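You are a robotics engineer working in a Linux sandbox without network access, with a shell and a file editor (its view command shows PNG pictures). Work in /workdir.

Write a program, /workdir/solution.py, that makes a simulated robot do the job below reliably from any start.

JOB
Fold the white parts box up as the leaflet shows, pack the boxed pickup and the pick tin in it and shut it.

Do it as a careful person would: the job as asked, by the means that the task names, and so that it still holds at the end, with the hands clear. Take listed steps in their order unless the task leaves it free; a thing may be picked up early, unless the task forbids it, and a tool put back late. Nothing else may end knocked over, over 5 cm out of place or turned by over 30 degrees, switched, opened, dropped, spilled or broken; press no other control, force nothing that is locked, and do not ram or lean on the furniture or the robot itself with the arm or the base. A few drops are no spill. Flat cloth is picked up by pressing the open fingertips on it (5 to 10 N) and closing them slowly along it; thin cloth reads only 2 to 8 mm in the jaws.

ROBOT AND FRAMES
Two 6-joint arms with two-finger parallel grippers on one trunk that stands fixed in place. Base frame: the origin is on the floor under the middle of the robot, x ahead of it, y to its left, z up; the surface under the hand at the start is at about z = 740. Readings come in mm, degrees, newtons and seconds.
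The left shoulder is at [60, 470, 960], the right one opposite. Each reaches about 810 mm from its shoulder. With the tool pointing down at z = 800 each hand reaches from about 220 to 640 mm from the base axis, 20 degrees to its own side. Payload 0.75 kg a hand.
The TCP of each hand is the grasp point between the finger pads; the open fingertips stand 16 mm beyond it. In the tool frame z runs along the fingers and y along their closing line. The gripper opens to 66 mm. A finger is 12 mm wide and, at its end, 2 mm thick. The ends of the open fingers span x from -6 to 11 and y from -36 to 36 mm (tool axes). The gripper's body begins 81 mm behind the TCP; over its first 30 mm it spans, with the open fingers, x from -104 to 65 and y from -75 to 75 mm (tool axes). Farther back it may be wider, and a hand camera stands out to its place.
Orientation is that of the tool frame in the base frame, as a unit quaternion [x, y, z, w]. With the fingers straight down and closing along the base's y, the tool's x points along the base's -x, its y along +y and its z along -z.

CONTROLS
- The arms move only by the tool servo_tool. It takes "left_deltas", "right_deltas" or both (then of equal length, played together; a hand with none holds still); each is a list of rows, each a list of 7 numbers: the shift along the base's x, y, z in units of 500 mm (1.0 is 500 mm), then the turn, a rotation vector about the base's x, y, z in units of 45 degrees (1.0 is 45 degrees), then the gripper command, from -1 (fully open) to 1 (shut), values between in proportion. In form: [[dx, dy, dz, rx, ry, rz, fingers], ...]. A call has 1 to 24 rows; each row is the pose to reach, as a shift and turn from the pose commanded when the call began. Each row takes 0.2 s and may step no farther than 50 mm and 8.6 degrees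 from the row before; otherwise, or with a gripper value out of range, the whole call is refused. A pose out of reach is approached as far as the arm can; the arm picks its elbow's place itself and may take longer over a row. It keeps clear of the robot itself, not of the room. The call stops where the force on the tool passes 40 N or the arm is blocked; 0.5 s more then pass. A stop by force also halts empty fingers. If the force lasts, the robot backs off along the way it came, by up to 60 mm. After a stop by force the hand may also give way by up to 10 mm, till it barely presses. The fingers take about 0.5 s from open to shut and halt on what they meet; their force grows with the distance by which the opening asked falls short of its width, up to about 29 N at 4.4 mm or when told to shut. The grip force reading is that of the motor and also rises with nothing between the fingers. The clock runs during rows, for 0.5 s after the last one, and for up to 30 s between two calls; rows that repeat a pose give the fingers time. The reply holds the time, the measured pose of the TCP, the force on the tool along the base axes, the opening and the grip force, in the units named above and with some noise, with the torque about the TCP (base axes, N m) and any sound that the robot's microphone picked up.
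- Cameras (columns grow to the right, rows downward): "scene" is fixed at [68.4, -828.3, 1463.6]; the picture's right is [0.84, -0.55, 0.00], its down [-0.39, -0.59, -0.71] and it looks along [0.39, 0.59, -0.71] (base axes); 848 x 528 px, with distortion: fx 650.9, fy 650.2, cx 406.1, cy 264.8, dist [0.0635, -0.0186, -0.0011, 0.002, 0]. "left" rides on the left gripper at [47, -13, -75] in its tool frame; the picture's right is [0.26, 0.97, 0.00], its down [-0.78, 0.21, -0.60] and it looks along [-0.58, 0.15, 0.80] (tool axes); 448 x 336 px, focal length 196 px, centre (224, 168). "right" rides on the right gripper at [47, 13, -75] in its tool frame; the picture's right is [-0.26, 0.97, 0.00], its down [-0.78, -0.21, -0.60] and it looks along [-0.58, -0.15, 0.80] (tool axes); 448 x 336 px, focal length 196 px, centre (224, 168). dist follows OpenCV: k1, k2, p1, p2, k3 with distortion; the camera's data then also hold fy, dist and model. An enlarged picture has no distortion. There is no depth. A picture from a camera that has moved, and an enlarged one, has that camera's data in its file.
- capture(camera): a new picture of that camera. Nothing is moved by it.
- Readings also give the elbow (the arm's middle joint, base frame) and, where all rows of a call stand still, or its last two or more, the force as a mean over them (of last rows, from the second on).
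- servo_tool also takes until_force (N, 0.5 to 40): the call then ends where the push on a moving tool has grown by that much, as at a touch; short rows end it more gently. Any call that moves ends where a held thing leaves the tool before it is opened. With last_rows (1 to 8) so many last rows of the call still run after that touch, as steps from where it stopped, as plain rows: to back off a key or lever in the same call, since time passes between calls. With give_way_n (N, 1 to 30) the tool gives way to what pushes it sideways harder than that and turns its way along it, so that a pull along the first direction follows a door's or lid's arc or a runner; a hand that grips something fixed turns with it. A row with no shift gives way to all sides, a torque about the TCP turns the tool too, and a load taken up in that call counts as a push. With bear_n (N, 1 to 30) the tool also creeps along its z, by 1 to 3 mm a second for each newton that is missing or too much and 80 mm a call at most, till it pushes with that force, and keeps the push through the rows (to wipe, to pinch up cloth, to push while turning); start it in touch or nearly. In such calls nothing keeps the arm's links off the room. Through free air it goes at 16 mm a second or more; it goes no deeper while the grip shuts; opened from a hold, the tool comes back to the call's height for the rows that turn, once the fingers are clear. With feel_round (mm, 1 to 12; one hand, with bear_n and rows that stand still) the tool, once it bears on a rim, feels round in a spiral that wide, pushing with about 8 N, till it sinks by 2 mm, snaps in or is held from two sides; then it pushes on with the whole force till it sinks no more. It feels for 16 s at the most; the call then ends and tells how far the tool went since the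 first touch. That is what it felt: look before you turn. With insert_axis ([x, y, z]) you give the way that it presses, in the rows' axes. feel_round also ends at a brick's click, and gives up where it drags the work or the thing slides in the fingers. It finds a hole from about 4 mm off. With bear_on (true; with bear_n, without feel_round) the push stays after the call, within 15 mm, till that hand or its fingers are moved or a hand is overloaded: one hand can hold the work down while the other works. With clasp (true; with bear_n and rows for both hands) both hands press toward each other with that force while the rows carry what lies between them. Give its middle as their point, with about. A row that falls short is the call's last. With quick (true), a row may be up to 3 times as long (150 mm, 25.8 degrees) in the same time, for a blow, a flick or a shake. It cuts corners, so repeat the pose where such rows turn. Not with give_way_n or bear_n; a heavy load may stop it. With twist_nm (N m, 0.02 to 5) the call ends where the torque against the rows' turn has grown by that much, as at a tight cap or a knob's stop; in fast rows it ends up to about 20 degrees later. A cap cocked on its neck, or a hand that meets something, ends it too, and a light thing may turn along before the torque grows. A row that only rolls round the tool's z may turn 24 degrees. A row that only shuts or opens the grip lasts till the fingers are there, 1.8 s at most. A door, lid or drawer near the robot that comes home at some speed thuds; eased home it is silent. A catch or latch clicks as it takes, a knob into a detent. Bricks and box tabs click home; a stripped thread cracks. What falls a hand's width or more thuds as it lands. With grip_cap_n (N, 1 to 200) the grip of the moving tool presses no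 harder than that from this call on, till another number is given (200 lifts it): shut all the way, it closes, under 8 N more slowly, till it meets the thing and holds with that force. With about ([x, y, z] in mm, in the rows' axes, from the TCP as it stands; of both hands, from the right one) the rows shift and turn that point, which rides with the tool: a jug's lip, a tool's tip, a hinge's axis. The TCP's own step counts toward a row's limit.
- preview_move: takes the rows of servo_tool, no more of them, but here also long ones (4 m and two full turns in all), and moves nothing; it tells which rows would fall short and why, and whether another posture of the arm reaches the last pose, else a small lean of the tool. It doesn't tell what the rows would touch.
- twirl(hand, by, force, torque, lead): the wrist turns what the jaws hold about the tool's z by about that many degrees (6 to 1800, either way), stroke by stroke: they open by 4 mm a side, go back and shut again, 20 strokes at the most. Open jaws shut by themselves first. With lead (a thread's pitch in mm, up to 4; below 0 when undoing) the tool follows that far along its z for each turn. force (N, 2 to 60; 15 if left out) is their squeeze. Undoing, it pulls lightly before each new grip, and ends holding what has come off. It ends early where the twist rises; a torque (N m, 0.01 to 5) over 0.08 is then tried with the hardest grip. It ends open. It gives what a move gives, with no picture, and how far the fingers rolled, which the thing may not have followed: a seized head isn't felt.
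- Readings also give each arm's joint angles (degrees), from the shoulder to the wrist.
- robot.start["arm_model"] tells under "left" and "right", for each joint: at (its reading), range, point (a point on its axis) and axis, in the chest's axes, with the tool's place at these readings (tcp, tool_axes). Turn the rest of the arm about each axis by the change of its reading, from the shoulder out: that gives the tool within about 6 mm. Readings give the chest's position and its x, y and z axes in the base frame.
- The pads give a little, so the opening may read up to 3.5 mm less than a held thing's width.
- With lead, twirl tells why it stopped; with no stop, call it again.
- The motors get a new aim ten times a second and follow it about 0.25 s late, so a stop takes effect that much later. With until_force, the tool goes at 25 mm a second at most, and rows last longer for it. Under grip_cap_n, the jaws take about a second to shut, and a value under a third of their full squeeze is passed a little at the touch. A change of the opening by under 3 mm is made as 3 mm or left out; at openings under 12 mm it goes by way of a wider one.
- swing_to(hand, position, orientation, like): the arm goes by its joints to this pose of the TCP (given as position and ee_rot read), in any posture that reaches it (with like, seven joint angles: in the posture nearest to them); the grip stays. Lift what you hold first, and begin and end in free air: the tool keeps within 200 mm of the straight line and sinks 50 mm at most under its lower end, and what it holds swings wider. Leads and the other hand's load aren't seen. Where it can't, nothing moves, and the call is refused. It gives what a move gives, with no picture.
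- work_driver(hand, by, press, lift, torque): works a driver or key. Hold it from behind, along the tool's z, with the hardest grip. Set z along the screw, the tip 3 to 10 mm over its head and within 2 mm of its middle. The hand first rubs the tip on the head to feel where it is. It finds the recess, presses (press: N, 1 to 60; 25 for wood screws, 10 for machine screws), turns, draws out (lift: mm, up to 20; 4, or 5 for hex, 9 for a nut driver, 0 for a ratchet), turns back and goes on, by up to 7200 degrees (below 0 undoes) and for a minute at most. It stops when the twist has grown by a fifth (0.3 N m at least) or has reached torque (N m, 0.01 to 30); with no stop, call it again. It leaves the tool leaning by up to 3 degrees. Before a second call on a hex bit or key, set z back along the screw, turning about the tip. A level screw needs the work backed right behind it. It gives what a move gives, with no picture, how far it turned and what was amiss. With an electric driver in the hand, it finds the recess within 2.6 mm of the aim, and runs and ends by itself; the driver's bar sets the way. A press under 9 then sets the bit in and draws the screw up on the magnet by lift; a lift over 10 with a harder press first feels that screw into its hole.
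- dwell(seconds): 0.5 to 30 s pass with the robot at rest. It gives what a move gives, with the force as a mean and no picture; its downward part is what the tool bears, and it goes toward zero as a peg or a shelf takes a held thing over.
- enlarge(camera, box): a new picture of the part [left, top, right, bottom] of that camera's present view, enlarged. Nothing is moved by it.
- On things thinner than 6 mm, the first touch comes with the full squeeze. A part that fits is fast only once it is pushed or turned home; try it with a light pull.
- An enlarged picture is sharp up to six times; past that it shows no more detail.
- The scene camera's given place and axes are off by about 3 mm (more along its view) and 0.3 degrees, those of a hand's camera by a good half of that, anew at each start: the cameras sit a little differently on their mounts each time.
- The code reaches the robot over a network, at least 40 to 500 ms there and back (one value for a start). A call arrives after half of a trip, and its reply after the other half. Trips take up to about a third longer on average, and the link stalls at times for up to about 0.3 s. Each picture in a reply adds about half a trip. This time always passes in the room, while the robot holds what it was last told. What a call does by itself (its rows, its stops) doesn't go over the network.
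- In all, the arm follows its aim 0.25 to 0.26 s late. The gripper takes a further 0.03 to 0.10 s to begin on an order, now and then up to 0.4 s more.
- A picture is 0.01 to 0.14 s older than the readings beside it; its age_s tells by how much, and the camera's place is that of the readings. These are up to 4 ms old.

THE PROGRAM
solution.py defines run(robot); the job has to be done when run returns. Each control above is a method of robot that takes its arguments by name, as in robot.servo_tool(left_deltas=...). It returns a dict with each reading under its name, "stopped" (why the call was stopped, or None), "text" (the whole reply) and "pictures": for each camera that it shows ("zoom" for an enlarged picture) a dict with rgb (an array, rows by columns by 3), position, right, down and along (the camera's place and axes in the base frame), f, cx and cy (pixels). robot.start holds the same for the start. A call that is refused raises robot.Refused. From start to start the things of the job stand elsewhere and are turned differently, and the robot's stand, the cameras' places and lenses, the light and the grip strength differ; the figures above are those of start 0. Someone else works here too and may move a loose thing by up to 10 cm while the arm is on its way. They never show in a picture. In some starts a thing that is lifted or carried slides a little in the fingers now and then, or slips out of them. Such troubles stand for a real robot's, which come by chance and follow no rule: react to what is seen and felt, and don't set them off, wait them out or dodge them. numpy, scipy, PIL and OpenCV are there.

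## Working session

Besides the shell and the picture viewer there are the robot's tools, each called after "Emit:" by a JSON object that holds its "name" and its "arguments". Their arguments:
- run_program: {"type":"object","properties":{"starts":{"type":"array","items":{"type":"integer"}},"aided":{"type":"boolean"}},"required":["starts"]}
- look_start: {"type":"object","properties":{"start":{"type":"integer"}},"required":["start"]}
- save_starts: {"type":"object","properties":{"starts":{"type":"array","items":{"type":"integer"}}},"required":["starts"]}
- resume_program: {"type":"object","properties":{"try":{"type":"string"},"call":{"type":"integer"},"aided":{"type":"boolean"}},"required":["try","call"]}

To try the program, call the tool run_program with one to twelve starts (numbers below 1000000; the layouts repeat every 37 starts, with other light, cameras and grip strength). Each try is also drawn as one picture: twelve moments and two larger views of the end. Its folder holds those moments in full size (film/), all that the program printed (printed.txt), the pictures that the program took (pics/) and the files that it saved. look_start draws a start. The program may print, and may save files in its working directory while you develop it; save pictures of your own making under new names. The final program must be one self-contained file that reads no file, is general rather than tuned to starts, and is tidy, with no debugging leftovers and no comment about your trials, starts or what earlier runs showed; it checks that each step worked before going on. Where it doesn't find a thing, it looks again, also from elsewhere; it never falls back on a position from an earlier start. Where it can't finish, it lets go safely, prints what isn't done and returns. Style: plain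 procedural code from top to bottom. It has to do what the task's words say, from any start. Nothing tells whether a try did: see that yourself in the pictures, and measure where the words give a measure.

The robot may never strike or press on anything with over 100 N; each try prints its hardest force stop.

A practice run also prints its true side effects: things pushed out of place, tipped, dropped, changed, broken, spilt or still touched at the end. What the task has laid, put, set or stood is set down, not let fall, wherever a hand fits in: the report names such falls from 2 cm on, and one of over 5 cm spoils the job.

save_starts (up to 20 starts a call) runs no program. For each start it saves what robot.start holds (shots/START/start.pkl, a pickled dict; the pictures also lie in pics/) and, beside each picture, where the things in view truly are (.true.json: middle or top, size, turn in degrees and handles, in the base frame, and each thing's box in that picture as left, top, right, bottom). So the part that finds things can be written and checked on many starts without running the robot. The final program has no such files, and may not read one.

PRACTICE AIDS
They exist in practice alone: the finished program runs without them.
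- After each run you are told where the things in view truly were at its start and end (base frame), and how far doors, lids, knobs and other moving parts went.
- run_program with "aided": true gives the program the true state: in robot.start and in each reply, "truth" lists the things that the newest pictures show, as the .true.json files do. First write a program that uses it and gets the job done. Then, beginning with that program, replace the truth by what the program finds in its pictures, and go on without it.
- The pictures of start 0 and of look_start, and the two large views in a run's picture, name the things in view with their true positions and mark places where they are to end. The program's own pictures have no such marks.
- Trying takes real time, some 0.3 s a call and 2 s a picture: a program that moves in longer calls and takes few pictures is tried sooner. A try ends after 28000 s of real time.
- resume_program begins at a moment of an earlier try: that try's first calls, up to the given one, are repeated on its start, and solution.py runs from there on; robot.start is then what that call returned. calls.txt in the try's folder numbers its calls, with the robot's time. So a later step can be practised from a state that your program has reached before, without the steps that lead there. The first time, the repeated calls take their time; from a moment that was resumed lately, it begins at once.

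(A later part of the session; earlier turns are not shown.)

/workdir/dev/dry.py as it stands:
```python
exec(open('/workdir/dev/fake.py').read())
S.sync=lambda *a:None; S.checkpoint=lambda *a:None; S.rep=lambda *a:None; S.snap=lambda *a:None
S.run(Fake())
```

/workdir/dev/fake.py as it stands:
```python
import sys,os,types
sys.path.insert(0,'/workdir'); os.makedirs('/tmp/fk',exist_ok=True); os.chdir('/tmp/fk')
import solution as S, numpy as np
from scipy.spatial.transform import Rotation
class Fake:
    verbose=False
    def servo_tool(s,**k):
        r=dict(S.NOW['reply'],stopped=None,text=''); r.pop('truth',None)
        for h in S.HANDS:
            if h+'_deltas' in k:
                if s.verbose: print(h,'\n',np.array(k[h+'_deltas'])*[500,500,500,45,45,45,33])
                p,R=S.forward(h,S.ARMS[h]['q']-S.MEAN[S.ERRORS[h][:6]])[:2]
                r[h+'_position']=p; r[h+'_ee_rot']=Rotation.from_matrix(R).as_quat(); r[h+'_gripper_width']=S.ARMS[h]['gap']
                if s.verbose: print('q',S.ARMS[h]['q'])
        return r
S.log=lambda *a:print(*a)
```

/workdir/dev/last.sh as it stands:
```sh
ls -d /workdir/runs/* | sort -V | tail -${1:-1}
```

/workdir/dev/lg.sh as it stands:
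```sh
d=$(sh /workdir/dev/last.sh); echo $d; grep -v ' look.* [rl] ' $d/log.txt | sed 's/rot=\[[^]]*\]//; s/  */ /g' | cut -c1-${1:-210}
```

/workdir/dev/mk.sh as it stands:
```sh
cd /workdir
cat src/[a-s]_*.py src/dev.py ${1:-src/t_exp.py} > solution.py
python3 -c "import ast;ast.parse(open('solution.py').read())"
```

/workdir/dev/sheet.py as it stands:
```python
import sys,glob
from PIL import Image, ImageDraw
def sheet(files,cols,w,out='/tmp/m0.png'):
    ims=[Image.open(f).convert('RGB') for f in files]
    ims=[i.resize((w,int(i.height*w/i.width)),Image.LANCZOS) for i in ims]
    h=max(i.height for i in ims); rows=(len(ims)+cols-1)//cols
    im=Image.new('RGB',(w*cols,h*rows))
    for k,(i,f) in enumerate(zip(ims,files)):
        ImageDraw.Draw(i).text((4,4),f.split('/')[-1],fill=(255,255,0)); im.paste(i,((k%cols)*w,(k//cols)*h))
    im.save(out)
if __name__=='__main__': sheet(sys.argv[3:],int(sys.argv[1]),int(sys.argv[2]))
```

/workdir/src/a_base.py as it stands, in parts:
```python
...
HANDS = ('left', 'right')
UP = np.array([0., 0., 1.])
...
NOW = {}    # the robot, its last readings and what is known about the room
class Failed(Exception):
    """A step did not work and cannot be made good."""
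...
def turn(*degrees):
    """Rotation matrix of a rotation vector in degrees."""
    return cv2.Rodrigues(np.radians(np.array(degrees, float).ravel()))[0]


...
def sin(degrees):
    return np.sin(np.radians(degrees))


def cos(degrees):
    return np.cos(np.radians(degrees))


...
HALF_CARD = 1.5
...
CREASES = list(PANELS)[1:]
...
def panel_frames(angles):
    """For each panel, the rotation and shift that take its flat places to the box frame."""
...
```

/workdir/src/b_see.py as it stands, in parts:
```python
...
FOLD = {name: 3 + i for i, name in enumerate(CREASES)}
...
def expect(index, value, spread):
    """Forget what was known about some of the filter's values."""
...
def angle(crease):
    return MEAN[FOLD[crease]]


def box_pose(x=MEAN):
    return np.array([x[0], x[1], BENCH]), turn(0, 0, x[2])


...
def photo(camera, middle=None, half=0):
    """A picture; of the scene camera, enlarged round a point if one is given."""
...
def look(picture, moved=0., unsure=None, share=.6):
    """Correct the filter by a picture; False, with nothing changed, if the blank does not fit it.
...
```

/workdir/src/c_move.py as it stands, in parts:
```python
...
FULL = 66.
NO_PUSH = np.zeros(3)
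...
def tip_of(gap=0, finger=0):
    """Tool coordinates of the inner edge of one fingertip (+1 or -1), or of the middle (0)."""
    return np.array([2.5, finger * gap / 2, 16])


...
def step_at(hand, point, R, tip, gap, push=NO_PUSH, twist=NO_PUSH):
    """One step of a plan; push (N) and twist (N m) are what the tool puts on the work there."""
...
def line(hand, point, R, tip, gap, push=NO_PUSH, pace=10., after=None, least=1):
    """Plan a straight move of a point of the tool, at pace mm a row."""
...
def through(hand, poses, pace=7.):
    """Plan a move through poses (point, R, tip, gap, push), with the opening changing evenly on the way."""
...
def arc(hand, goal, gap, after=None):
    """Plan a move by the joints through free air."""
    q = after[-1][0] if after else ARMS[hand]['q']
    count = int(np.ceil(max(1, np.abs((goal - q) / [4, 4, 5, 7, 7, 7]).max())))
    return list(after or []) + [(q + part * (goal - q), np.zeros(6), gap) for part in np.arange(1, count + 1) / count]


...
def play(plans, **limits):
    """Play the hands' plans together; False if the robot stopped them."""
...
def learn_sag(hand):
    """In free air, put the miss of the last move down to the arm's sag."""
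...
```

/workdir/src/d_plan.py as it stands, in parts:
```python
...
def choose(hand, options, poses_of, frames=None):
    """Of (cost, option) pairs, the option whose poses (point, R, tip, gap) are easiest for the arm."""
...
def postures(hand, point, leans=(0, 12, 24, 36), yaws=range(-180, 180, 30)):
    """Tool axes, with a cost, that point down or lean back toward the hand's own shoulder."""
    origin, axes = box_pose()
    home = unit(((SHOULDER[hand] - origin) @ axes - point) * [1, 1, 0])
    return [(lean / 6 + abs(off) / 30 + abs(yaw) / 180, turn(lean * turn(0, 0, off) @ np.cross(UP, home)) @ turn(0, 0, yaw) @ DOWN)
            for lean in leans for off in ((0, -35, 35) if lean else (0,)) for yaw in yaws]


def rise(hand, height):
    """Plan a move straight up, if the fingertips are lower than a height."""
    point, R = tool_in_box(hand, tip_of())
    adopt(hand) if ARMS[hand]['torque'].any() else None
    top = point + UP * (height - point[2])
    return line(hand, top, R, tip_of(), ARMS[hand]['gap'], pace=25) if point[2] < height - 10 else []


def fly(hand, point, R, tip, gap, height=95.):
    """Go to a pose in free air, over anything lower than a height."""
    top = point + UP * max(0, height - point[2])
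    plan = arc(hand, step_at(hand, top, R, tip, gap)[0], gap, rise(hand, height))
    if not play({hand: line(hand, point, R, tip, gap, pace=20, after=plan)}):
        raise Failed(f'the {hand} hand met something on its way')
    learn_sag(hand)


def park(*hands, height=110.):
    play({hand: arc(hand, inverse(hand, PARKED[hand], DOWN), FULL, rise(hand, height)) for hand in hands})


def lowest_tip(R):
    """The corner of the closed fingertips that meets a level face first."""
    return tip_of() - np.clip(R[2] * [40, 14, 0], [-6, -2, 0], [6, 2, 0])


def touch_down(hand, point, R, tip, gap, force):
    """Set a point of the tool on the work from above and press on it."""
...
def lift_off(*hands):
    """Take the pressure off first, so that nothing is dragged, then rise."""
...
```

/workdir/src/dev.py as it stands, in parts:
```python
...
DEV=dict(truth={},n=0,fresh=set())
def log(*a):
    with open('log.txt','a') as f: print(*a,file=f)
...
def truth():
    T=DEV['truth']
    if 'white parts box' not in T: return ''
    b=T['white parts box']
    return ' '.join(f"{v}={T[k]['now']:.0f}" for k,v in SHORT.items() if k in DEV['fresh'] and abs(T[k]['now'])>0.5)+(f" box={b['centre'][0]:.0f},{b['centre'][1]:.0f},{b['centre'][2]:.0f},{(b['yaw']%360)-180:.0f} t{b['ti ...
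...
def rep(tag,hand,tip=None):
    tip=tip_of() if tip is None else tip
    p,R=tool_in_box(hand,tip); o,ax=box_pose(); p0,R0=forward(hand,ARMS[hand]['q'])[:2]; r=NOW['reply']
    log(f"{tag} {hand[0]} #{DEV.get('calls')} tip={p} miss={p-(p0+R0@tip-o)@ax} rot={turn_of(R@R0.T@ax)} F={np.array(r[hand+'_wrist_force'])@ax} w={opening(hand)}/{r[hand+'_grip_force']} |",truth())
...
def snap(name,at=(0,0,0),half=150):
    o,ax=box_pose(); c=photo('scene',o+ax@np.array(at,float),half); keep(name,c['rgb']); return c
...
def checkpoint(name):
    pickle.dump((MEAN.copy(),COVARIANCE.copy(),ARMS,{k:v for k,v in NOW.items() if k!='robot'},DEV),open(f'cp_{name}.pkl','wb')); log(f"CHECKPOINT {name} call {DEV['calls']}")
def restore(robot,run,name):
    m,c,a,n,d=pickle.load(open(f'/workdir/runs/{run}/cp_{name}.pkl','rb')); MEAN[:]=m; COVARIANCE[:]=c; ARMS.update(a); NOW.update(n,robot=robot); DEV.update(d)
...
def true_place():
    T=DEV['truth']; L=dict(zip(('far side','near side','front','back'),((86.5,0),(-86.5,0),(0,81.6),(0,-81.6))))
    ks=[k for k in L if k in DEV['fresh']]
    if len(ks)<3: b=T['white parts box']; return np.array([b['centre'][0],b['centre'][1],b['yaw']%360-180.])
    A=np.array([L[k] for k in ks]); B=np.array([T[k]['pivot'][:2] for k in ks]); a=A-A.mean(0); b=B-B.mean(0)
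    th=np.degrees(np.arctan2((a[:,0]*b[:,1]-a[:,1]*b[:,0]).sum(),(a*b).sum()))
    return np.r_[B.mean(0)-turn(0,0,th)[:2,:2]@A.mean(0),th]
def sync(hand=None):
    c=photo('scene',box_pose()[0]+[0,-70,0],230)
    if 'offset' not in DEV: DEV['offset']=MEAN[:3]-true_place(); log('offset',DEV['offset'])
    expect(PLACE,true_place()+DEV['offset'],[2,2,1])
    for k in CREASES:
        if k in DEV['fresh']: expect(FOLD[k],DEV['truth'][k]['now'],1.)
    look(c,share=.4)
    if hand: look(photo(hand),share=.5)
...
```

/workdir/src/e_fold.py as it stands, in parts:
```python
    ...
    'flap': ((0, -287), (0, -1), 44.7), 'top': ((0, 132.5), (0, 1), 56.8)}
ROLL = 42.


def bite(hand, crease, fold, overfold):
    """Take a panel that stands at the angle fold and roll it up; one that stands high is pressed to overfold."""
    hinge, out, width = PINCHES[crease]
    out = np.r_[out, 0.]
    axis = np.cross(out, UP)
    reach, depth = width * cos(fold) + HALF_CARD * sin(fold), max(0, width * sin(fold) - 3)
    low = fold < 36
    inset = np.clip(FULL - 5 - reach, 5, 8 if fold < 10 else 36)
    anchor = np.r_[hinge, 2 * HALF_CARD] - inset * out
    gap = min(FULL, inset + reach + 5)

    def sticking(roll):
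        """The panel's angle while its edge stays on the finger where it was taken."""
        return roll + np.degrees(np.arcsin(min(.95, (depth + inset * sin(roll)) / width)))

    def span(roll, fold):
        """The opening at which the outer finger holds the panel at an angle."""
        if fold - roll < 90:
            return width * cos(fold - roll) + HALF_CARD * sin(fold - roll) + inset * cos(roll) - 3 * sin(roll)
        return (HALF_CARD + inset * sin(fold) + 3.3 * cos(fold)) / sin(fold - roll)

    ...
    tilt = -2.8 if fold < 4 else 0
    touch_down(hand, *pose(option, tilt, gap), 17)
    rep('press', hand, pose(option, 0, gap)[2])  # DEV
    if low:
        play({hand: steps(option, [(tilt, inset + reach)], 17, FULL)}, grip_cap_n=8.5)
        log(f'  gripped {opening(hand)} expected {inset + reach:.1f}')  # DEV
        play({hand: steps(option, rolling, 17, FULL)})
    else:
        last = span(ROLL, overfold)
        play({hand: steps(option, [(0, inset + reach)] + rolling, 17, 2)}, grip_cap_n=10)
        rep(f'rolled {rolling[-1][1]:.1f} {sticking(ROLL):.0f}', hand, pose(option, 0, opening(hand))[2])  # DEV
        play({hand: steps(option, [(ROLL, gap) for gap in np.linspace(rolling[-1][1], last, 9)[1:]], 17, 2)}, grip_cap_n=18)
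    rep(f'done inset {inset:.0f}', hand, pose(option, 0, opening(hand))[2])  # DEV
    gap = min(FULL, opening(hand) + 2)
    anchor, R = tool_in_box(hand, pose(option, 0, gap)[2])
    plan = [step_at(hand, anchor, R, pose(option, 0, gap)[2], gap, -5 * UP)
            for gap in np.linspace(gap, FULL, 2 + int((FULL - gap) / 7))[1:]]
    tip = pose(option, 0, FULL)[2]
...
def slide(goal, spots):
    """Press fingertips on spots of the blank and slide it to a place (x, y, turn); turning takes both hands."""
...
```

Emit:
{"name": "resume_program", "arguments": {"try": "runs/029_start12", "call": 294, "aided": true}}

```text
start 12: the program ran to its end; ended at 688 s after 12 calls; force stops 0; side effects: none; picture: runs/030_start12/film.png
truly, at the start (base frame, mm): white parts box middle [425.0, -79.0, 741.0], turned -175.0 degrees; boxed pickup middle [501.0, 188.0, 750.0], turned -14.0 degrees; white parts box inside top [425.0, -81.0, 743.0], turned -175.0 degrees; pick tin middle [392.0, 169.0, 749.0], turned -171.0 degrees; white parts box right side middle [313.0, -88.0, 741.0], turned to -0.0 degrees (shut 90.0, open 0.0); white parts box right back ear middle [321.0, -194.0, 741.0], turned to 0.0 degrees (shut 90.0, open 0.0); white parts box back wall middle [433.0, -186.0, 741.0], turned to -0.0 degrees (shut 90.0, open 0.0); white parts box right front ear middle [304.0, 20.0, 741.0], turned to -0.0 degrees (shut 90.0, open 0.0); white parts box front wall middle [416.0, 28.0, 741.0], turned to -0.0 degrees (shut 90.0, open 0.0); white parts box right lid wing middle [340.0, -299.0, 741.0], turned to 0.0 degrees (shut 90.0, open 0.0); white parts box inner wall middle [412.0, 85.0, 741.0], turned to -0.0 degrees (shut 90.0, open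 0.0); white parts box wall top middle [414.0, 57.0, 741.0], turned to -0.0 degrees (shut 90.0, open 0.0); white parts box lid middle [441.0, -287.0, 741.0], turned to 0.0 degrees (shut 90.0, open 0.0); white parts box left side middle [536.0, -70.0, 741.0], turned to 0.0 degrees (shut 90.0, open 0.0); white parts box left back ear middle [545.0, -176.0, 741.0], turned to 0.0 degrees (shut 90.0, open 0.0); green power lead middle [390.0, 421.0, 743.0]
truly, at the end (base frame, mm): white parts box middle [370.0, -64.0, 742.0], turned -173.0 degrees; boxed pickup middle [501.0, 188.0, 750.0], turned -14.0 degrees; white parts box inside top [370.0, -66.0, 743.0], turned -173.0 degrees; pick tin middle [392.0, 169.0, 749.0], turned -171.0 degrees; green power lead middle [390.0, 421.0, 743.0]; bush nut middle [341.0, -555.0, 753.0], turned -90.0 degrees; white parts box lid flap middle [409.0, -369.0, 742.0], turned to 0.0 degrees (shut 90.0, open 0.0); white parts box right lid wing middle [296.0, -288.0, 742.0], turned to 0.2 degrees (shut 90.0, open 0.0); bush nut middle [341.0, -597.0, 753.0], turned -90.0 degrees; green power plug middle [483.0, 388.0, 745.0], turned -90.0 degrees; green power plug middle [483.0, 452.0, 745.0], turned -90.0 degrees; red jack plug middle [473.0, 527.0, 747.0], turned -90.0 degrees; white parts box lid middle [397.0, -272.0, 741.0], turned to 0.0 degrees (shut 90.0, open 0.0); bush nut middle [341.0, -639.0, 753.0], turned -90.0 degrees; peg board middle [324.0, -660.0, 749.0], turned -90.0 degrees; white parts box left lid wing middle [498.0, -262.0, 742.0], turned to 0.2 degrees (shut 90.0, open 0.0)
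truly, parts that move: white parts box right side turns from 90 (shut) to 0 (open) degrees: -0 at the start, -0 to 90.5 on the way, 90.1 at the end; white parts box right back ear turns from 90 (shut) to 0 (open) degrees: 0 at the start, 0 to 97.6 on the way, 97.5 at the end; white parts box back wall turns from 90 (shut) to 0 (open) degrees: -0 at the start, -0.1 to 0.3 on the way, -0 at the end; white parts box right front ear turns from 90 (shut) to 0 (open) degrees: -0 at the start, -0 to 94.8 on the way, 89.6 at the end; white parts box front wall turns from 90 (shut) to 0 (open) degrees: -0 at the start, -0.1 to 90.6 on the way, 89.6 at the end; white parts box right lid wing turns from 90 (shut) to 0 (open) degrees: 0 at the start, 0 to 0.2 on the way, 0.2 at the end; white parts box inner wall turns from 90 (shut) to 0 (open) degrees: -0 at the start, -0 to 109.7 on the way, 102.8 at the end; white parts box wall top turns from 90 (shut) to 0 (open) degrees: -0 at the start, -0 to 98 on the way, 76.2 at the end
```

```bash
cd /workdir; sh dev/lg.sh 230 | grep -v 'choose\|gripped\|press' | sed 's/Ebf=[0-9]* Ebn=[0-9]*//'; d=$(sh dev/last.sh); python3 dev/sheet.py 3 600 $d/s0*front.png $(ls $d/s0*scene.png | tail -1)
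```

```text
/workdir/runs/030_start12
hold l #295 tip=[ 1.5 77.1 15.2] miss=[1.2 0.8 2.3] F=[ 2.5 -5.4 -2.5] w=8.2/30.0 | Sf=90 Sn=90 Eff=90 Efn=90  F=90 T=70 I=110 box=369,-64,742,7 t0
hold l #296 tip=[ 1.5 77.3 15.3] miss=[1.1 1. 2.4] F=[ 2. -3.9 -1.7] w=8.2/30.2 | Sf=90 Sn=90 Eff=90 Efn=90  F=90 T=70 I=110 box=369,-64,742,7 t0
roll 4 l #297 tip=[ 1.8 76.8 14.8] miss=[1.5 0.5 1.9] F=[-3.3 5.8 4.9] w=8.5/29.9 | Sf=90 Sn=90 Eff=90 Efn=90  F=90 T=74 I=106 box=370,-65,741,8 t0
roll 8 l #298 tip=[ 2.6 76.4 14.6] miss=[2.3 0.2 1.8] F=[-4.3 8.1 6.3] w=9.2/29.5 | Sf=90 Sn=90 Eff=90 Efn=90  F=90 T=79 I=102 box=370,-65,741,7 t0
roll 0 l #299 tip=[ 1.2 76.7 15.3] miss=[0.9 0.5 2.4] F=[ 4.3 -6.6 0.8] w=8.2/30.2 | Sf=90 Sn=90 Eff=90 Efn=90  F=90 T=71 I=109 box=369,-65,742,8 t0
hold l #300 tip=[ 1.5 76.7 15.3] miss=[1.2 0.4 2.4] F=[ 3.2 -7.1 -2.1] w=8.2/30.0 | Sf=90 Sn=90 Eff=90 Efn=90  F=90 T=71 I=109 box=370,-65,742,8 t0
open l #302 tip=[ 1. 78.5 11.5] miss=[ 0.7 2.2 -1.4] F=[ 4.8 -7.2 -1.9] w=30.3/0.0 | Sf=90 Sn=90 Eff=90 Efn=90  F=90 T=75 I=104 box=370,-64,742,7 t0
up l #303 tip=[-0.1 79.6 88.1] miss=[-1.1 1.1 -1.9] F=[ 0.2 -0.6 -2.5] w=30.3/0.1 | Sf=90 Sn=90 Eff=90 Efn=90  F=90 T=76 I=103 box=370,-64,742,7 t0
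 look61 s 200/439 Sf=85 Sn=84 Eff=93 Efn=93  T=11 I=8 box=372.5,-68.0,7.5 || box=370,-64,742,7 t0
CHECKPOINT front call 306
```

```bash
cd /workdir
cat > src/t_exp.py <<'E'
def run(robot):
    restore(robot,'030_start12','front'); hand='left'
    for k,v in dict(front=90,top=76,inner=103).items(): expect(FOLD[k],v,2)
    sync()
    point=np.array([0,76.5,55.])
    options=[(c,R) for c,R in postures(hand,point,(0,12),(-90,90))]
    R=choose(hand,options,lambda R:[(point,R,tip_of(),0)])
    touch_down(hand,point,R,lowest_tip(R),0,3); rep('3',hand)
    for f in (6,10,14,18):
        play({hand:line(hand,point,R,lowest_tip(R),0,push=-f*UP,least=4)}); rep(f'{f}',hand)
    log(NOW['reply'].keys()); log(NOW['reply']['text'][-600:])
    lift_off(hand); rep('up',hand); park(hand); sync(); snap('front',(0,60,20),110); checkpoint('locked')
E
sh dev/mk.sh
```

```text
(no output)
```

Emit:
{"name": "resume_program", "arguments": {"try": "runs/030_start12", "call": 306, "aided": true}}

```text
start 12: the program ran to its end; ended at 709 s after 12 calls; force stops 0; side effects: none; picture: runs/031_start12/film.png
truly, at the start (base frame, mm): white parts box middle [425.0, -79.0, 741.0], turned -175.0 degrees; boxed pickup middle [501.0, 188.0, 750.0], turned -14.0 degrees; white parts box inside top [425.0, -81.0, 743.0], turned -175.0 degrees; pick tin middle [392.0, 169.0, 749.0], turned -171.0 degrees; white parts box right side middle [313.0, -88.0, 741.0], turned to -0.0 degrees (shut 90.0, open 0.0); white parts box right back ear middle [321.0, -194.0, 741.0], turned to 0.0 degrees (shut 90.0, open 0.0); white parts box back wall middle [433.0, -186.0, 741.0], turned to -0.0 degrees (shut 90.0, open 0.0); white parts box right front ear middle [304.0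, 20.0, 741.0], turned to -0.0 degrees (shut 90.0, open 0.0); white parts box front wall middle [416.0, 28.0, 741.0], turned to -0.0 degrees (shut 90.0, open 0.0); white parts box right lid wing middle [340.0, -299.0, 741.0], turned to 0.0 degrees (shut 90.0, open 0.0); white parts box inner wall middle [412.0, 85.0, 741.0], turned to -0.0 degrees (shut 90.0, open 0.0); white parts box wall top middle [414.0, 57.0, 741.0], turned to -0.0 degrees (shut 90.0, open 0.0); white parts box lid middle [441.0, -287.0, 741.0], turned to 0.0 degrees (shut 90.0, open 0.0); white parts box left side middle [536.0, -70.0, 741.0], turned to 0.0 degrees (shut 90.0, open 0.0); white parts box left back ear middle [545.0, -176.0, 741.0], turned to 0.0 degrees (shut 90.0, open 0.0); green power lead middle [390.0, 421.0, 743.0]
truly, at the end (base frame, mm): white parts box middle [370.0, -64.0, 742.0], turned -173.0 degrees; boxed pickup middle [501.0, 188.0, 750.0], turned -14.0 degrees; white parts box inside top [370.0, -66.0, 743.0], turned -173.0 degrees; pick tin middle [392.0, 169.0, 749.0], turned -171.0 degrees; green power lead middle [390.0, 421.0, 743.0]; bush nut middle [341.0, -555.0, 753.0], turned -90.0 degrees; white parts box lid flap middle [409.0, -368.0, 742.0], turned to 0.0 degrees (shut 90.0, open 0.0); white parts box right lid wing middle [296.0, -288.0, 742.0], turned to 0.2 degrees (shut 90.0, open 0.0); bush nut middle [341.0, -597.0, 753.0], turned -90.0 degrees; green power plug middle [483.0, 388.0, 745.0], turned -90.0 degrees; green power plug middle [483.0, 452.0, 745.0], turned -90.0 degrees; red jack plug middle [473.0, 527.0, 747.0], turned -90.0 degrees; white parts box lid middle [397.0, -272.0, 741.0], turned to 0.2 degrees (shut 90.0, open 0.0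); bush nut middle [341.0, -639.0, 753.0], turned -90.0 degrees; peg board middle [324.0, -660.0, 749.0], turned -90.0 degrees; white parts box left lid wing middle [498.0, -262.0, 742.0], turned to 0.2 degrees (shut 90.0, open 0.0)
truly, parts that move: white parts box right side turns from 90 (shut) to 0 (open) degrees: -0 at the start, -0 to 90.4 on the way, 90.1 at the end; white parts box right back ear turns from 90 (shut) to 0 (open) degrees: 0 at the start, 0 to 97.6 on the way, 97.5 at the end; white parts box back wall turns from 90 (shut) to 0 (open) degrees: -0 at the start, -0.2 to 0.3 on the way, -0.2 at the end; white parts box right front ear turns from 90 (shut) to 0 (open) degrees: -0 at the start, -0 to -0 on the way, -0 at the end; white parts box front wall turns from 90 (shut) to 0 (open) degrees: -0 at the start, -0 to 90.4 on the way, 89.4 at the end; white parts box right lid wing turns from 90 (shut) to 0 (open) degrees: 0 at the start, 0 to 0.2 on the way, 0.2 at the end; white parts box inner wall turns from 90 (shut) to 0 (open) degrees: -0 at the start, -0 to 109.7 on the way, 89.5 at the end; white parts box wall top turns from 90 (shut) to 0 (open) degrees: -0 at the start, -0 to 89.7 on the way, 89.7 at the end
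```

```bash
cd /workdir; sh dev/lg.sh 330 | grep -v 'choose\|gripped\|press' | sed 's/Ebf=[0-9]* Ebn=[0-9]*//'; d=$(sh dev/last.sh); python3 dev/sheet.py 2 800 $d/s0*front.png $(ls $d/s0*scene.png | tail -1)
```

```text
/workdir/runs/031_start12
 look62 s 198/341 Sf=85 Sn=84 Eff=93 Efn=93  F=90~2 T=76~2 I=103~2 box=372.4,-67.9,7.5 || box=370,-64,742,7 t0
 >> heard: click, click
3 l #310 tip=[ 1.2 75.8 55.6] miss=[ 1.2 -0.7 0.6] F=[-2.2 4.5 4.7] w=0.0/22.8 | Sf=90 Sn=90  F=90 T=81 I=98 box=370,-65,742,7 t0
6 l #311 tip=[ 1.2 75.2 55.4] miss=[ 1.2 -1.3 0.4] F=[ 1.9 -5. 12.6] w=0.0/23.5 | Sf=90 Sn=90  F=90 T=82 I=97 box=370,-65,742,7 t0
10 l #312 tip=[ 1.1 76.1 55.5] miss=[ 1.1 -0.4 0.5] F=[-1.9 3.2 12.3] w=0.0/23.5 | Sf=90 Sn=90  F=90 T=84 I=95 box=370,-65,742,7 t0
14 l #313 tip=[ 1.1 76.1 55.3] miss=[ 1.1 -0.4 0.3] F=[-1.5 1. 14.4] w=0.0/23.3 | Sf=90 Sn=90  F=90 T=87 I=93 box=370,-65,742,7 t0
18 l #314 tip=[ 1.3 76.1 55. ] miss=[ 1.3 -0.4 -0. ] F=[-0.7 0.1 19.8] w=0.0/23.1 | Sf=90 Sn=90  F=90 T=90 I=90 box=370,-65,742,7 t0
dict_keys(['stopped', 'text', 'time', 'left_position', 'left_ee_rot', 'left_wrist_force', 'left_torque', 'left_gripper_width', 'left_grip_force', 'left_joint angles', 'left_elbow', 'right_position', 'right_ee_rot', 'right_wrist_force', 'right_torque', 'right_gripper_width', 'right_grip_force', 'right_joint angles', 'right_elbow'
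left_joint angles: [56.8, 50.9, 0.0, 57.3, -1.2, 73.8, -28.3]
left_elbow: [208.0, 243.8, 1103.0]
right_position: [302.1, -429.1, 970.4]
right_ee_rot: [0.03, 0.998, 0.054, -0.008]
right_wrist_force: [2.6, 1.0, 0.5]
right_torque: [0.03, 0.04, -0.02]
right_gripper_width: 65.6
right_grip_force: 0.2
right_joint angles: [4.5, -18.6, 0.0, 126.9, 6.6, 72.0, 5.8]
right_elbow: [21.1, -473.0, 1263.2]
left joints allow a turn about the tool's z of: [140.0, -200.0]
chest position: [-0.4, -0.1, 959.9]
chest axes: [[1.0, 0.0, 0.0002], [0.0, 1.0, 0.0], [-0.0002, 0.0, 1.0]]
stops so far: 1, the hardest at 40 N
up l #315 tip=[ 2. 75.5 68.7] miss=[ 0.8 -0.6 1.7] F=[ 0.9 -2.7 -2.4] w=0.0/23.2 | Sf=90 Sn=90  F=89 T=90 I=90 box=370,-64,742,7 t0
 look63 s 197/341 Sf=85 Sn=84 Eff=93 Efn=93  F=90~2 T=76~2 I=103~2 box=372.4,-67.8,7.4 || box=370,-64,742,7 t0
CHECKPOINT locked call 318
```

View /tmp/m0.png

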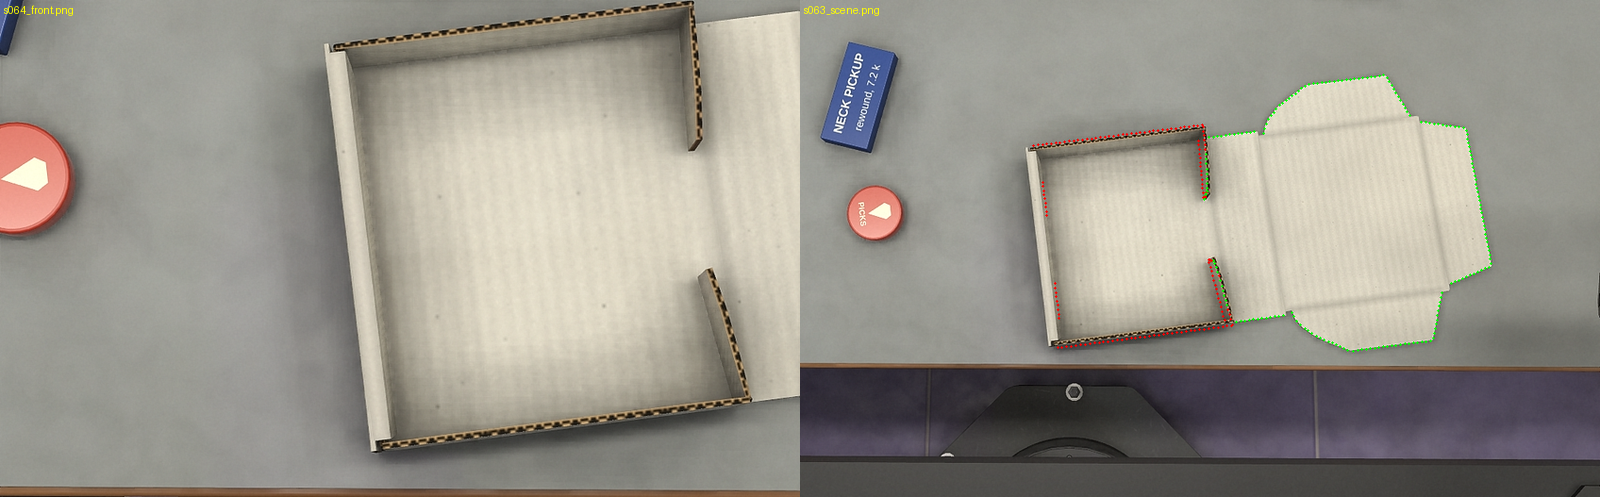

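```bash
cd /workdir
python3 - <<'E'
s=open('/workdir/src/e_fold.py').read()
s=s.replace("8 if fold < 10 else 36)","8 if fold < 10 else 46)")
s=s.replace("""        last = span(ROLL, overfold)
""","""        while -width * cos(overfold) > inset - 2 + (width * sin(overfold) - HALF_CARD) * sin(ROLL) / cos(ROLL):
            overfold -= 1
        last = span(ROLL, overfold)
""")
open('/workdir/src/e_fold.py','w').write(s)
s=open('/workdir/src/dev.py').read()
s=s.replace("""    c=photo('scene',box_pose()[0]+[0,-70,0],230)
""","""    c=photo('scene',box_pose()[0]+[0,-70,0],230); DEV['fresh']|=set(DEV['truth'])&set(CREASES) if DEV.get('stale') else set()
""").replace("ks=[k for k in L if k in DEV['fresh']]","ks=[k for k in L if k in DEV['fresh'] and not DEV.get('stale')]")
open('/workdir/src/dev.py','w').write(s)
E
cat > src/t_exp.py <<'E'
def run(robot):
    restore(robot,'031_start12','locked'); DEV['stale']=True
    for k in CREASES[:3]+['far side','near side','far front ear','near front ear']: expect(FOLD[k],90,.5); DEV['truth'][k]['now']=90
    slide(np.array([395,-10,0.]),{'left':[(0,20)],'right':[(0,-210)]}); park(*HANDS); sync(); checkpoint('moved')
    for crease,goal,over in (('far wing',90,168),('near wing',90,168),('flap',50,100)):
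        for i in range(6):
            if angle(crease)>=goal: break
            bite('right',crease,angle(crease),over); sync()
    park('right'); sync(); checkpoint('wings')
    for i in range(3):
        if angle('flap')>=98: break
        bite('right','flap',angle('flap'),176); sync()
    park('right'); sync(); checkpoint('flap100')
E
sh dev/mk.sh; python3 dev/dry.py 2>&1 | cut -c1-250| sort | uniq -c | head -30
```

```text
      1   choose left margin 25 cost 0.4 #33
      6   choose right margin 22 cost 0.0 #10
      9   choose right margin 25 cost 0.0 #3
      1   choose right margin 25 cost 0.2 #21
      6   choose right margin 25 cost 3.3 #2
     12   gripped 0 expected 52.0
      9   gripped 0 expected 52.7
```

Emit:
{"name": "resume_program", "arguments": {"try": "runs/031_start12", "call": 318, "aided": true}}

```text
start 12: the program ran to its end; ended at 1008 s after 113 calls; force stops 0; side effects: none; picture: runs/032_start12/film.png
truly, at the start (base frame, mm): white parts box middle [425.0, -79.0, 741.0], turned -175.0 degrees; boxed pickup middle [501.0, 188.0, 750.0], turned -14.0 degrees; white parts box inside top [425.0, -81.0, 743.0], turned -175.0 degrees; pick tin middle [392.0, 169.0, 749.0], turned -171.0 degrees; white parts box right side middle [313.0, -88.0, 741.0], turned to -0.0 degrees (shut 90.0, open 0.0); white parts box right back ear middle [321.0, -194.0, 741.0], turned to 0.0 degrees (shut 90.0, open 0.0); white parts box back wall middle [433.0, -186.0, 741.0], turned to -0.0 degrees (shut 90.0, open 0.0); white parts box right front ear middle [304.0, 20.0, 741.0], turned to -0.0 degrees (shut 90.0, open 0.0); white parts box front wall middle [416.0, 28.0, 741.0], turned to -0.0 degrees (shut 90.0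, open 0.0); white parts box right lid wing middle [340.0, -299.0, 741.0], turned to 0.0 degrees (shut 90.0, open 0.0); white parts box inner wall middle [412.0, 85.0, 741.0], turned to -0.0 degrees (shut 90.0, open 0.0); white parts box wall top middle [414.0, 57.0, 741.0], turned to -0.0 degrees (shut 90.0, open 0.0); white parts box lid middle [441.0, -287.0, 741.0], turned to 0.0 degrees (shut 90.0, open 0.0); white parts box left side middle [536.0, -70.0, 741.0], turned to 0.0 degrees (shut 90.0, open 0.0); white parts box left back ear middle [545.0, -176.0, 741.0], turned to 0.0 degrees (shut 90.0, open 0.0); green power lead middle [390.0, 421.0, 743.0]
truly, at the end (base frame, mm): white parts box middle [411.0, 29.0, 742.0], turned -177.0 degrees; boxed pickup middle [501.0, 188.0, 750.0], turned -14.0 degrees; white parts box inside top [412.0, 27.0, 743.0], turned -177.0 degrees; pick tin middle [392.0, 169.0, 749.0], turned -171.0 degrees; green power lead middle [390.0, 421.0, 743.0]; bush nut middle [341.0, -555.0, 753.0], turned -90.0 degrees; bush nut middle [341.0, -597.0, 753.0], turned -90.0 degrees; bush nut middle [341.0, -639.0, 753.0], turned -90.0 degrees; green power plug middle [483.0, 388.0, 745.0], turned -90.0 degrees; green power plug middle [483.0, 452.0, 745.0], turned -90.0 degrees; red jack plug middle [473.0, 527.0, 747.0], turned -90.0 degrees; white parts box lid flap middle [425.0, -259.0, 762.0], turned to 84.0 degrees (shut 90.0, open 0.0); peg board middle [324.0, -660.0, 749.0], turned -90.0 degrees; white parts box right lid wing middle [342.0, -187.0, 761.0], turned to 95.9 degrees (shut 90.0, open 0.0); white parts box wall top middle [408.0, 107.0, 793.0], turned to 89.6 degrees (shut 90.0, open 0.0); white parts box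 lid middle [422.0, -180.0, 741.0], turned to 0.1 degrees (shut 90.0, open 0.0)
truly, parts that move: white parts box right side turns from 90 (shut) to 0 (open) degrees: -0 at the start, -0 to 90.1 on the way, 89.9 at the end; white parts box right back ear turns from 90 (shut) to 0 (open) degrees: 0 at the start, 0 to 97.5 on the way, 97.2 at the end; white parts box back wall turns from 90 (shut) to 0 (open) degrees: -0 at the start, -0.2 to -0 on the way, -0.1 at the end; white parts box right front ear turns from 90 (shut) to 0 (open) degrees: -0 at the start, -0 to 89.6 on the way, 89.6 at the end; white parts box front wall turns from 90 (shut) to 0 (open) degrees: -0 at the start, -0 to 90.4 on the way, 89.4 at the end; white parts box right lid wing turns from 90 (shut) to 0 (open) degrees: 0 at the start, 0 to 172 on the way, 95.9 at the end; white parts box inner wall turns from 90 (shut) to 0 (open) degrees: -0 at the start, -0 to 102.8 on the way, 89.5 at the end; white parts box wall top turns from 90 (shut) to 0 (open) degrees: -0 at the start, -0 to 89.7 on the way, 89.6 at the end
```

```bash
cd /workdir; cat > dev/lg.sh <<'E'
d=$(sh /workdir/dev/last.sh); echo $d; grep -v ' look.* [rl] ' $d/log.txt | sed 's/rot=\[[^]]*\]//; s/  */ /g' | grep -v "${2:-choose}" | sed -E "s/ (${3:-XX})=-?[0-9]+(~[0-9]+)?//g" | cut -c1-${1:-210}
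E
sh dev/lg.sh 200 'choose\|press\|rolled' 'Sf|Sn|Eff|Efn|Ebf|Ebn|F|T|I'
```

```text
/workdir/runs/032_start12
 look65 s 236/308 box=392.0,-14.9,2.8 || box=389,-12,742,3 t0
CHECKPOINT moved call 328
 gripped 49.6 expected 52.0
done inset 8 r #333 tip=[ 77.5 -221.6 3.9] miss=[2.2 0.4 0.1] F=[ 7.6 0.4 23.4] w=45.6/5.6 | Wf=51 box=392,-11,742,3 t0
 look66 s 200/281 Wf=22 box=394.1,-13.7,2.5 || Wf=22 box=391,-11,742,3 t0
 gripped 57.5 expected 61.0
done inset 20 r #340 tip=[ 64.1 -219.3 4.5] miss=[-0.6 2.7 -0.1] F=[ 5.5 2.5 20.5] w=43.9/7.0 | Wf=82 box=393,-10,742,2 t0
 look67 s 187/283 Wf=40 box=392.8,-11.5,0.8 || Wf=40 box=390,-9,742,1 t0
done inset 26 r #347 tip=[ 57.8 -217.6 4.3] miss=[1. 4.4 0.9] F=[ 4.1 0.9 21.4] w=9.5/14.6 | Wf=154 box=390,-9,742,1 t0
 look68 s 190/285 Wf=80 box=390.9,-10.0,0.6 || Wf=80 Wn=1 box=388,-7,742,1 t0
done inset 46 r #354 tip=[ 40.2 -219.2 4.3] miss=[ 2.1 2.8 -0.1] F=[ 2.8 -0.6 22.8] w=5.4/0.1 | Wf=172 Wn=1 box=388,-7,742,1 t0
 look69 s 194/284 Wf=92 box=389.6,-8.7,0.6 || Wf=93 Wn=1 box=387,-6,742,1 t0
 gripped 50.7 expected 52.0
done inset 8 r #361 tip=[ -75.6 -223.3 4.3] miss=[-0.5 -1.3 0.7] F=[-11.2 -6.3 31.4] w=46.2/8.0 | Wf=92 Wn=52 box=386,-6,742,1 t0
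 look70 s 178/261 Wf=92 Wn=23 box=390.9,-7.7,0.9 || Wf=92 Wn=22 box=388,-5,742,1 t0
 gripped 60.2 expected 61.0
done inset 20 r #368 tip=[ -61.9 -224. 4. ] miss=[ 3.3 -2. -1.3] F=[-10.1 -4.5 25.9] w=41.1/0.0 | Wf=92 Wn=92 box=387,-5,742,1 t0
 look71 s 167/243 Wf=92 Wn=50 box=394.2,-5.4,1.4 || Wf=92 Wn=50 box=391,-3,742,1 t0
done inset 32 r #376 tip=[ -50.1 -223.2 3.9] miss=[ 1.3 -1.2 0.5] F=[-11.4 -4.6 26.7] w=9.2/25.2 | Wf=92 Wn=164 box=390,-3,742,1 t0
 look72 s 145/225 Wf=91 Wn=86 box=396.8,-6.5,2.0 || Wf=92 Wn=86 box=394,-3,741,2 t0
done inset 46 r #383 tip=[ -36. -223.1 4.2] miss=[ 1.7 -1.1 0.1] F=[-9. -3.5 25.7] w=6.5/0.1 | Wf=74 Wn=172 box=394,-3,742,2 t0
 look73 s 181/276 Wf=74 Wn=96 box=397.2,-6.9,2.1 || Wf=74 Wn=96 P=1 box=394,-4,742,2 t0
 gripped 50.0 expected 52.7
done inset 8 r #390 tip=[ 1.4 -280.3 4.2] miss=[ 1.4 -0.2 0.3] F=[-6.7 -8.3 26.4] w=45.6/7.6 | Wf=74 Wn=96 P=50 box=394,-4,742,2 t0
 look74 s 137/255 Wf=74 Wn=96 P=21 box=399.3,-2.7,2.4 || Wf=74 Wn=96 P=21 box=396,0,742,2 t0
 gripped 58.5 expected 61.0
done inset 19 r #397 tip=[ 0.8 -268.6 4.5] miss=[0.8 1.1 0.1] F=[-6.7 -6.9 25.3] w=45.2/5.2 | Wf=74 Wn=96 P=81 box=396,-1,742,2 t0
 look75 s 133/264 Wf=74 Wn=96 P=39 box=400.7,-0.3,2.5 || Wf=74 Wn=96 P=39 box=398,2,742,2 t0
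done inset 25 r #404 tip=[ 2.8 -260. 4.5] miss=[ 2.8 3.3 -0. ] F=[-3.1 -3.7 22.8] w=37.4/0.2 | Wf=74 Wn=96 P=103 box=399,3,741,2 t0
 look76 s 155/259 Wf=74 Wn=96 P=60 box=404.8,6.8,2.8 || Wf=74 Wn=96 P=60 box=402,10,742,3 t0
 look77 s 193/272 Wf=74 Wn=96 P=59 box=405.0,7.3,2.7 || Wf=74 Wn=96 P=60 box=402,10,742,3 t0
CHECKPOINT wings call 408
done inset 37 r #413 tip=[ 2.8 -251.6 4.8] miss=[ 2.8 -1.4 1.7] F=[ -9.4 -10.2 29.4] w=9.2/15.6 | Wf=74 Wn=96 P=165 box=402,11,742,3 t0
 look78 s 119/250 Wf=74 Wn=96 P=88 box=409.0,14.8,2.7 || Wf=74 Wn=96 P=88 box=406,17,742,3 t0
done inset 46 r #420 tip=[ 1.1 -240.6 4.2] miss=[1.1 1.1 0.6] F=[-7.2 -9.5 27.5] w=0.0/0.1 | Wf=74 Wn=96 P=91 box=406,17,741,3 t0
 look79 s 168/310 Wf=75 Wn=96 P=82 box=411.5,21.7,2.7 || Wf=74 Wn=96 P=82 box=408,25,742,3 t0
done inset 46 r #427 tip=[ 1.7 -240.5 4.3] miss=[1.7 1.3 0.6] F=[-6.4 -8.9 25.7] w=0.0/0.0 | Wf=74 Wn=96 P=92 box=409,22,741,3 t0
 look80 s 169/304 Wf=75 Wn=96 P=84 box=414.5,25.4,2.8 || Wf=74 Wn=96 P=84 box=411,29,742,3 t0
 look81 s 196/311 Wf=74 Wn=96 P=83 box=414.6,26.4,2.7 || Wf=74 Wn=96 P=84 box=411,29,742,3 t0
CHECKPOINT flap100 call 431
```

```bash
cd /workdir; python3 - <<'E'
s=open('/workdir/src/e_fold.py').read()
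s=s.replace("ROLL = 42.\n","")
s=s.replace("""    inset = np.clip(FULL - 5 - reach, 5, 8 if fold < 10 else 46)
""","""    spare = 5 if fold < 55 else 9
    inset = np.clip(FULL - spare - reach, 5, 8 if fold < 10 else 45)
    ROLL = min(42, np.degrees(np.arctan2(27, inset)))
""").replace("gap = min(FULL, inset + reach + 5)","gap = min(FULL, inset + reach + spare)")
open('/workdir/src/e_fold.py','w').write(s)
s=open('/workdir/src/d_plan.py').read()
s=s.replace("""    plan = arc(hand, step_at(hand, top, R, tip, gap)[0], gap, rise(hand, height))
    if not play({hand: line(hand, point, R, tip, gap, pace=20, after=plan)}):
        raise Failed(f'the {hand} hand met something on its way')
    learn_sag(hand)
""","""    free = play({hand: arc(hand, step_at(hand, top, R, tip, gap)[0], gap, rise(hand, height))})
    if free and point[2] < height - 5:
        learn_sag(hand)
        free = play({hand: line(hand, point, R, tip, gap, pace=20)})
    if not free:
        raise Failed(f'the {hand} hand met something on its way')
    learn_sag(hand)
""")
open('/workdir/src/d_plan.py','w').write(s)
E
cat > src/f_lid.py <<'E'


def frames_with(**folds):
    """The panels' frames with some creases at other angles than now."""
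    return panel_frames([folds.get(crease, angle(crease)) for crease in CREASES])


def leaning(out, finger, lean, sideways=0.):
    """Tool axes with one finger toward the box's middle, closing along out, and the hand leaning that way."""
    upright = np.array([np.cross(finger * out, UP), -finger * out, -UP]).T
    return turn(lean * np.cross(UP, out)) @ turn(sideways * out) @ upright


def follow(hand, poses, **limits):
    for pose in poses:
        for _ in range(3):
            if play({hand: through(hand, [pose])}, **limits):
                break


FRONTWARD = np.array([0, 1., 0])
SIDEWAYS = [(abs(sideways) / 3, (finger, sideways)) for finger in (1, -1) for sideways in range(-30, 31, 10)]


def raise_lid(hand):
    """Take the flap by its faces and swing the lid up, far enough for it to stay off the bench."""
    fold = angle('flap')
    swing = 135 - (fold - 12)

    def pose(option, part, gap, away=0.):
        axes, shift = frames_with(back=.6 * part * swing, lid=.4 * part * swing, flap=fold - 12 * part)['flap']
        R = leaning(-FRONTWARD, option[0], 90 - fold - part * (swing - 12), option[1])
        return axes @ [0, -303 - away, 0] + shift, R, tip_of(), gap, NO_PUSH

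    option = choose(hand, SIDEWAYS, lambda option: [pose(option, part, 30)[:4] for part in (0, .25, .5, .75, 1)])
    fly(hand, *pose(option, 0, 36, 40)[:4])
    play({hand: through(hand, [pose(option, 0, 36)])})
    play({hand: through(hand, [pose(option, 0, 0)])}, grip_cap_n=14); rep('grip', hand)
    for part in (.33, .67, 1):
        play({hand: through(hand, [pose(option, part - .16, 0), pose(option, part, 0)], 10)}); rep('swing', hand)
    play({hand: through(hand, [pose(option, part, 0) for part in (.85, .7, .55, .4)], 10)}); rep('back', hand)
    play({hand: through(hand, [pose(option, .4, 40), pose(option, .4, 40, 60)], 10)}); rep('free', hand)


def shut_lid():
    """The right hand pushes the lid over and backs the rear wall; the left holds the box, then tucks the flap in."""
    def push(option, back, lid, along, force=0., off=0.):
        axes, shift = frames_with(back=back, lid=lid)['lid']
        point = axes @ [0, -134 - along, -HALF_CARD] + shift - off * FRONTWARD
        across, up = point[1] + 83.1, point[2] - 30
        if back < 90:
            lean, gap = 52, np.interp(back, [45, 75], [0, FULL])
        else:
            lean, gap = min(55, np.degrees(np.arctan2(up, across))), min(FULL, np.hypot(up, across))
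        return point, leaning(-FRONTWARD, option[0], lean, option[1]), tip_of(gap, option[0]), gap, force * axes[:, 2]

    def tuck(option, lid, flap, along, force=0., off=0.):
        axes, shift = frames_with(back=90, lid=lid, flap=flap)['flap']
        point = axes @ [0, -287 - along, -HALF_CARD - off] + shift
        return point, leaning(FRONTWARD, option[0], 45, option[1]), tip_of(0, option[0]), 0, force * axes[:, 2]

    def hold(option, up=0., force=0.):
        R = leaning(FRONTWARD, option[0], 42, option[1])
        return np.array([0, 77.5, 54.5 + up]), R, lowest_tip(R), 0, -force * (UP + .17 * FRONTWARD)

    fold = angle('flap')
    left = choose('left', SIDEWAYS, lambda option: [hold(option)[:4], tuck(option, 56, 110, 28)[:4]])
    touch_down('left', *hold(left)[:4], 12)
    play({'left': through('left', [hold(left, 0, 15)])}); rep('hold', 'left')
    raise_lid('right'); sync(); checkpoint('raised')
    now = angle('back'), angle('lid')
    stages = [(*now, 138, 0, 45), (*now, 138, 0, 10), (35, 18, 134, .5), (50, 22, 115, .7), (64, 25, 90, 1), (78, 28, 62, 1.3),
              (90, 32, 46, 2), (90, 44, 42, 2), (90, 56, 42, 2)]
    right = choose('right', SIDEWAYS, lambda option: [push(option, *stage)[:4] for stage in stages[::2] + [(90, 90, 42)]])
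    fly('right', *push(right, *stages[0])[:4], height=150)
    for stage in stages[1:]:
        follow('right', [push(right, *stage)]); rep(f'push {stage}', 'right', push(right, *stage)[2])
    snap('lid', (0, 0, 50), 160); checkpoint('over')
    lift_off('left')
    follow('left', [tuck(left, 56, fold, 44, 0, 35), tuck(left, 56, fold, 28, 0, 12)]); rep('ready', 'left')
    for flap in np.linspace(fold, 112, 4)[1:]:
        follow('left', [tuck(left, 56, flap, 28, 2)]); rep(f'tuck {flap:.0f}', 'left')
    for lid, along in ((64, 27), (71, 24), (78, 19)):
        play({'left': through('left', [tuck(left, lid, 110, along, 2)]), 'right': through('right', [push(right, 90, lid, 42, 2)])}); rep(f'down {lid}', 'left')
    snap('lid', (0, 0, 50), 160)
    follow('left', [tuck(left, 78, 110, 19, 0, 45)]); rep('away', 'left')
    follow('right', [push(right, 90, 85, 42, 4), push(right, 90, 91, 42, 8)]); rep('shut', 'right')
    R = leaning(FRONTWARD, left[0], 20, left[1])
    touch_down('left', np.array([0, 58, 55.5]), R, lowest_tip(R), 0, 12); rep('pressed', 'left'); snap('lid', (0, 0, 50), 160)
    follow('right', [push(right, 90, 91, 42), push(right, 90, 60, 42, 0, 30)]); rep('right off', 'right')
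    lift_off('left'); rep('left off', 'left')
    park(*HANDS, height=170)
E
cat > src/t_exp.py <<'E'
def run(robot):
    restore(robot,'032_start12','wings')
    bite('right','far wing',angle('far wing'),168); sync(); park('right'); sync(); checkpoint('wings')
    shut_lid(); snap('end',(0,0,50),160); log(truth())
    robot.dwell(seconds=20); snap('end',(0,0,50),160); log(truth())
E
sh dev/mk.sh; TOP=1 python3 dev/why.py 2>&1 | cut -c1-250| head -30
```

```text
    right #2 score 21 (1, -10) ['q1=38 card=46', 'q4l=41 q1=50', 'q4l=33 card=51', 'q4l=28 card=48', 'q4l=25 card=32']
  choose right margin 25 cost 3.3 #2
    left #10 score 24 (-1, 0) ['q4l=24 q3=40', 'q4l=27 q3=45']
  choose left margin 24 cost 0.0 #10
    right #5 score 1 (1, 20) ['q3=9 q4l=14', 'q4l=11 card=93', 'q4l=41 q2=79', 'q2=52 q4l=72', 'q2=7 q4h=16']
  choose right margin 7 cost 6.7 #5
    right #3 score 10 (1, 0) ['card=10 q3=42', 'q3=43 q4l=46', 'q3=37 q4l=39', 'q3=25 q4l=36', 'q3=25 q4l=34', 'q4l=29 q1=56']
  choose right margin 10 cost 0.0 #3
Sf=90 Sn=90 Eff=90 Efn=90 Ebf=94 Ebn=97 F=89 T=90 I=90 Wf=74 Wn=96 P=60 box=402,10,742,3 t0
Traceback (most recent call last):
  File "/workdir/dev/why.py", line 24, in <module>
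    if __name__=='__main__': S.run(Fake())
                             ~~~~~^^^^^^^^
  File "/workdir/solution.py", line 1034, in run
    robot.dwell(seconds=20); snap('end',(0,0,50),160); log(truth())
    ^^^^^^^^^^^
AttributeError: 'Fake' object has no attribute 'dwell'
```

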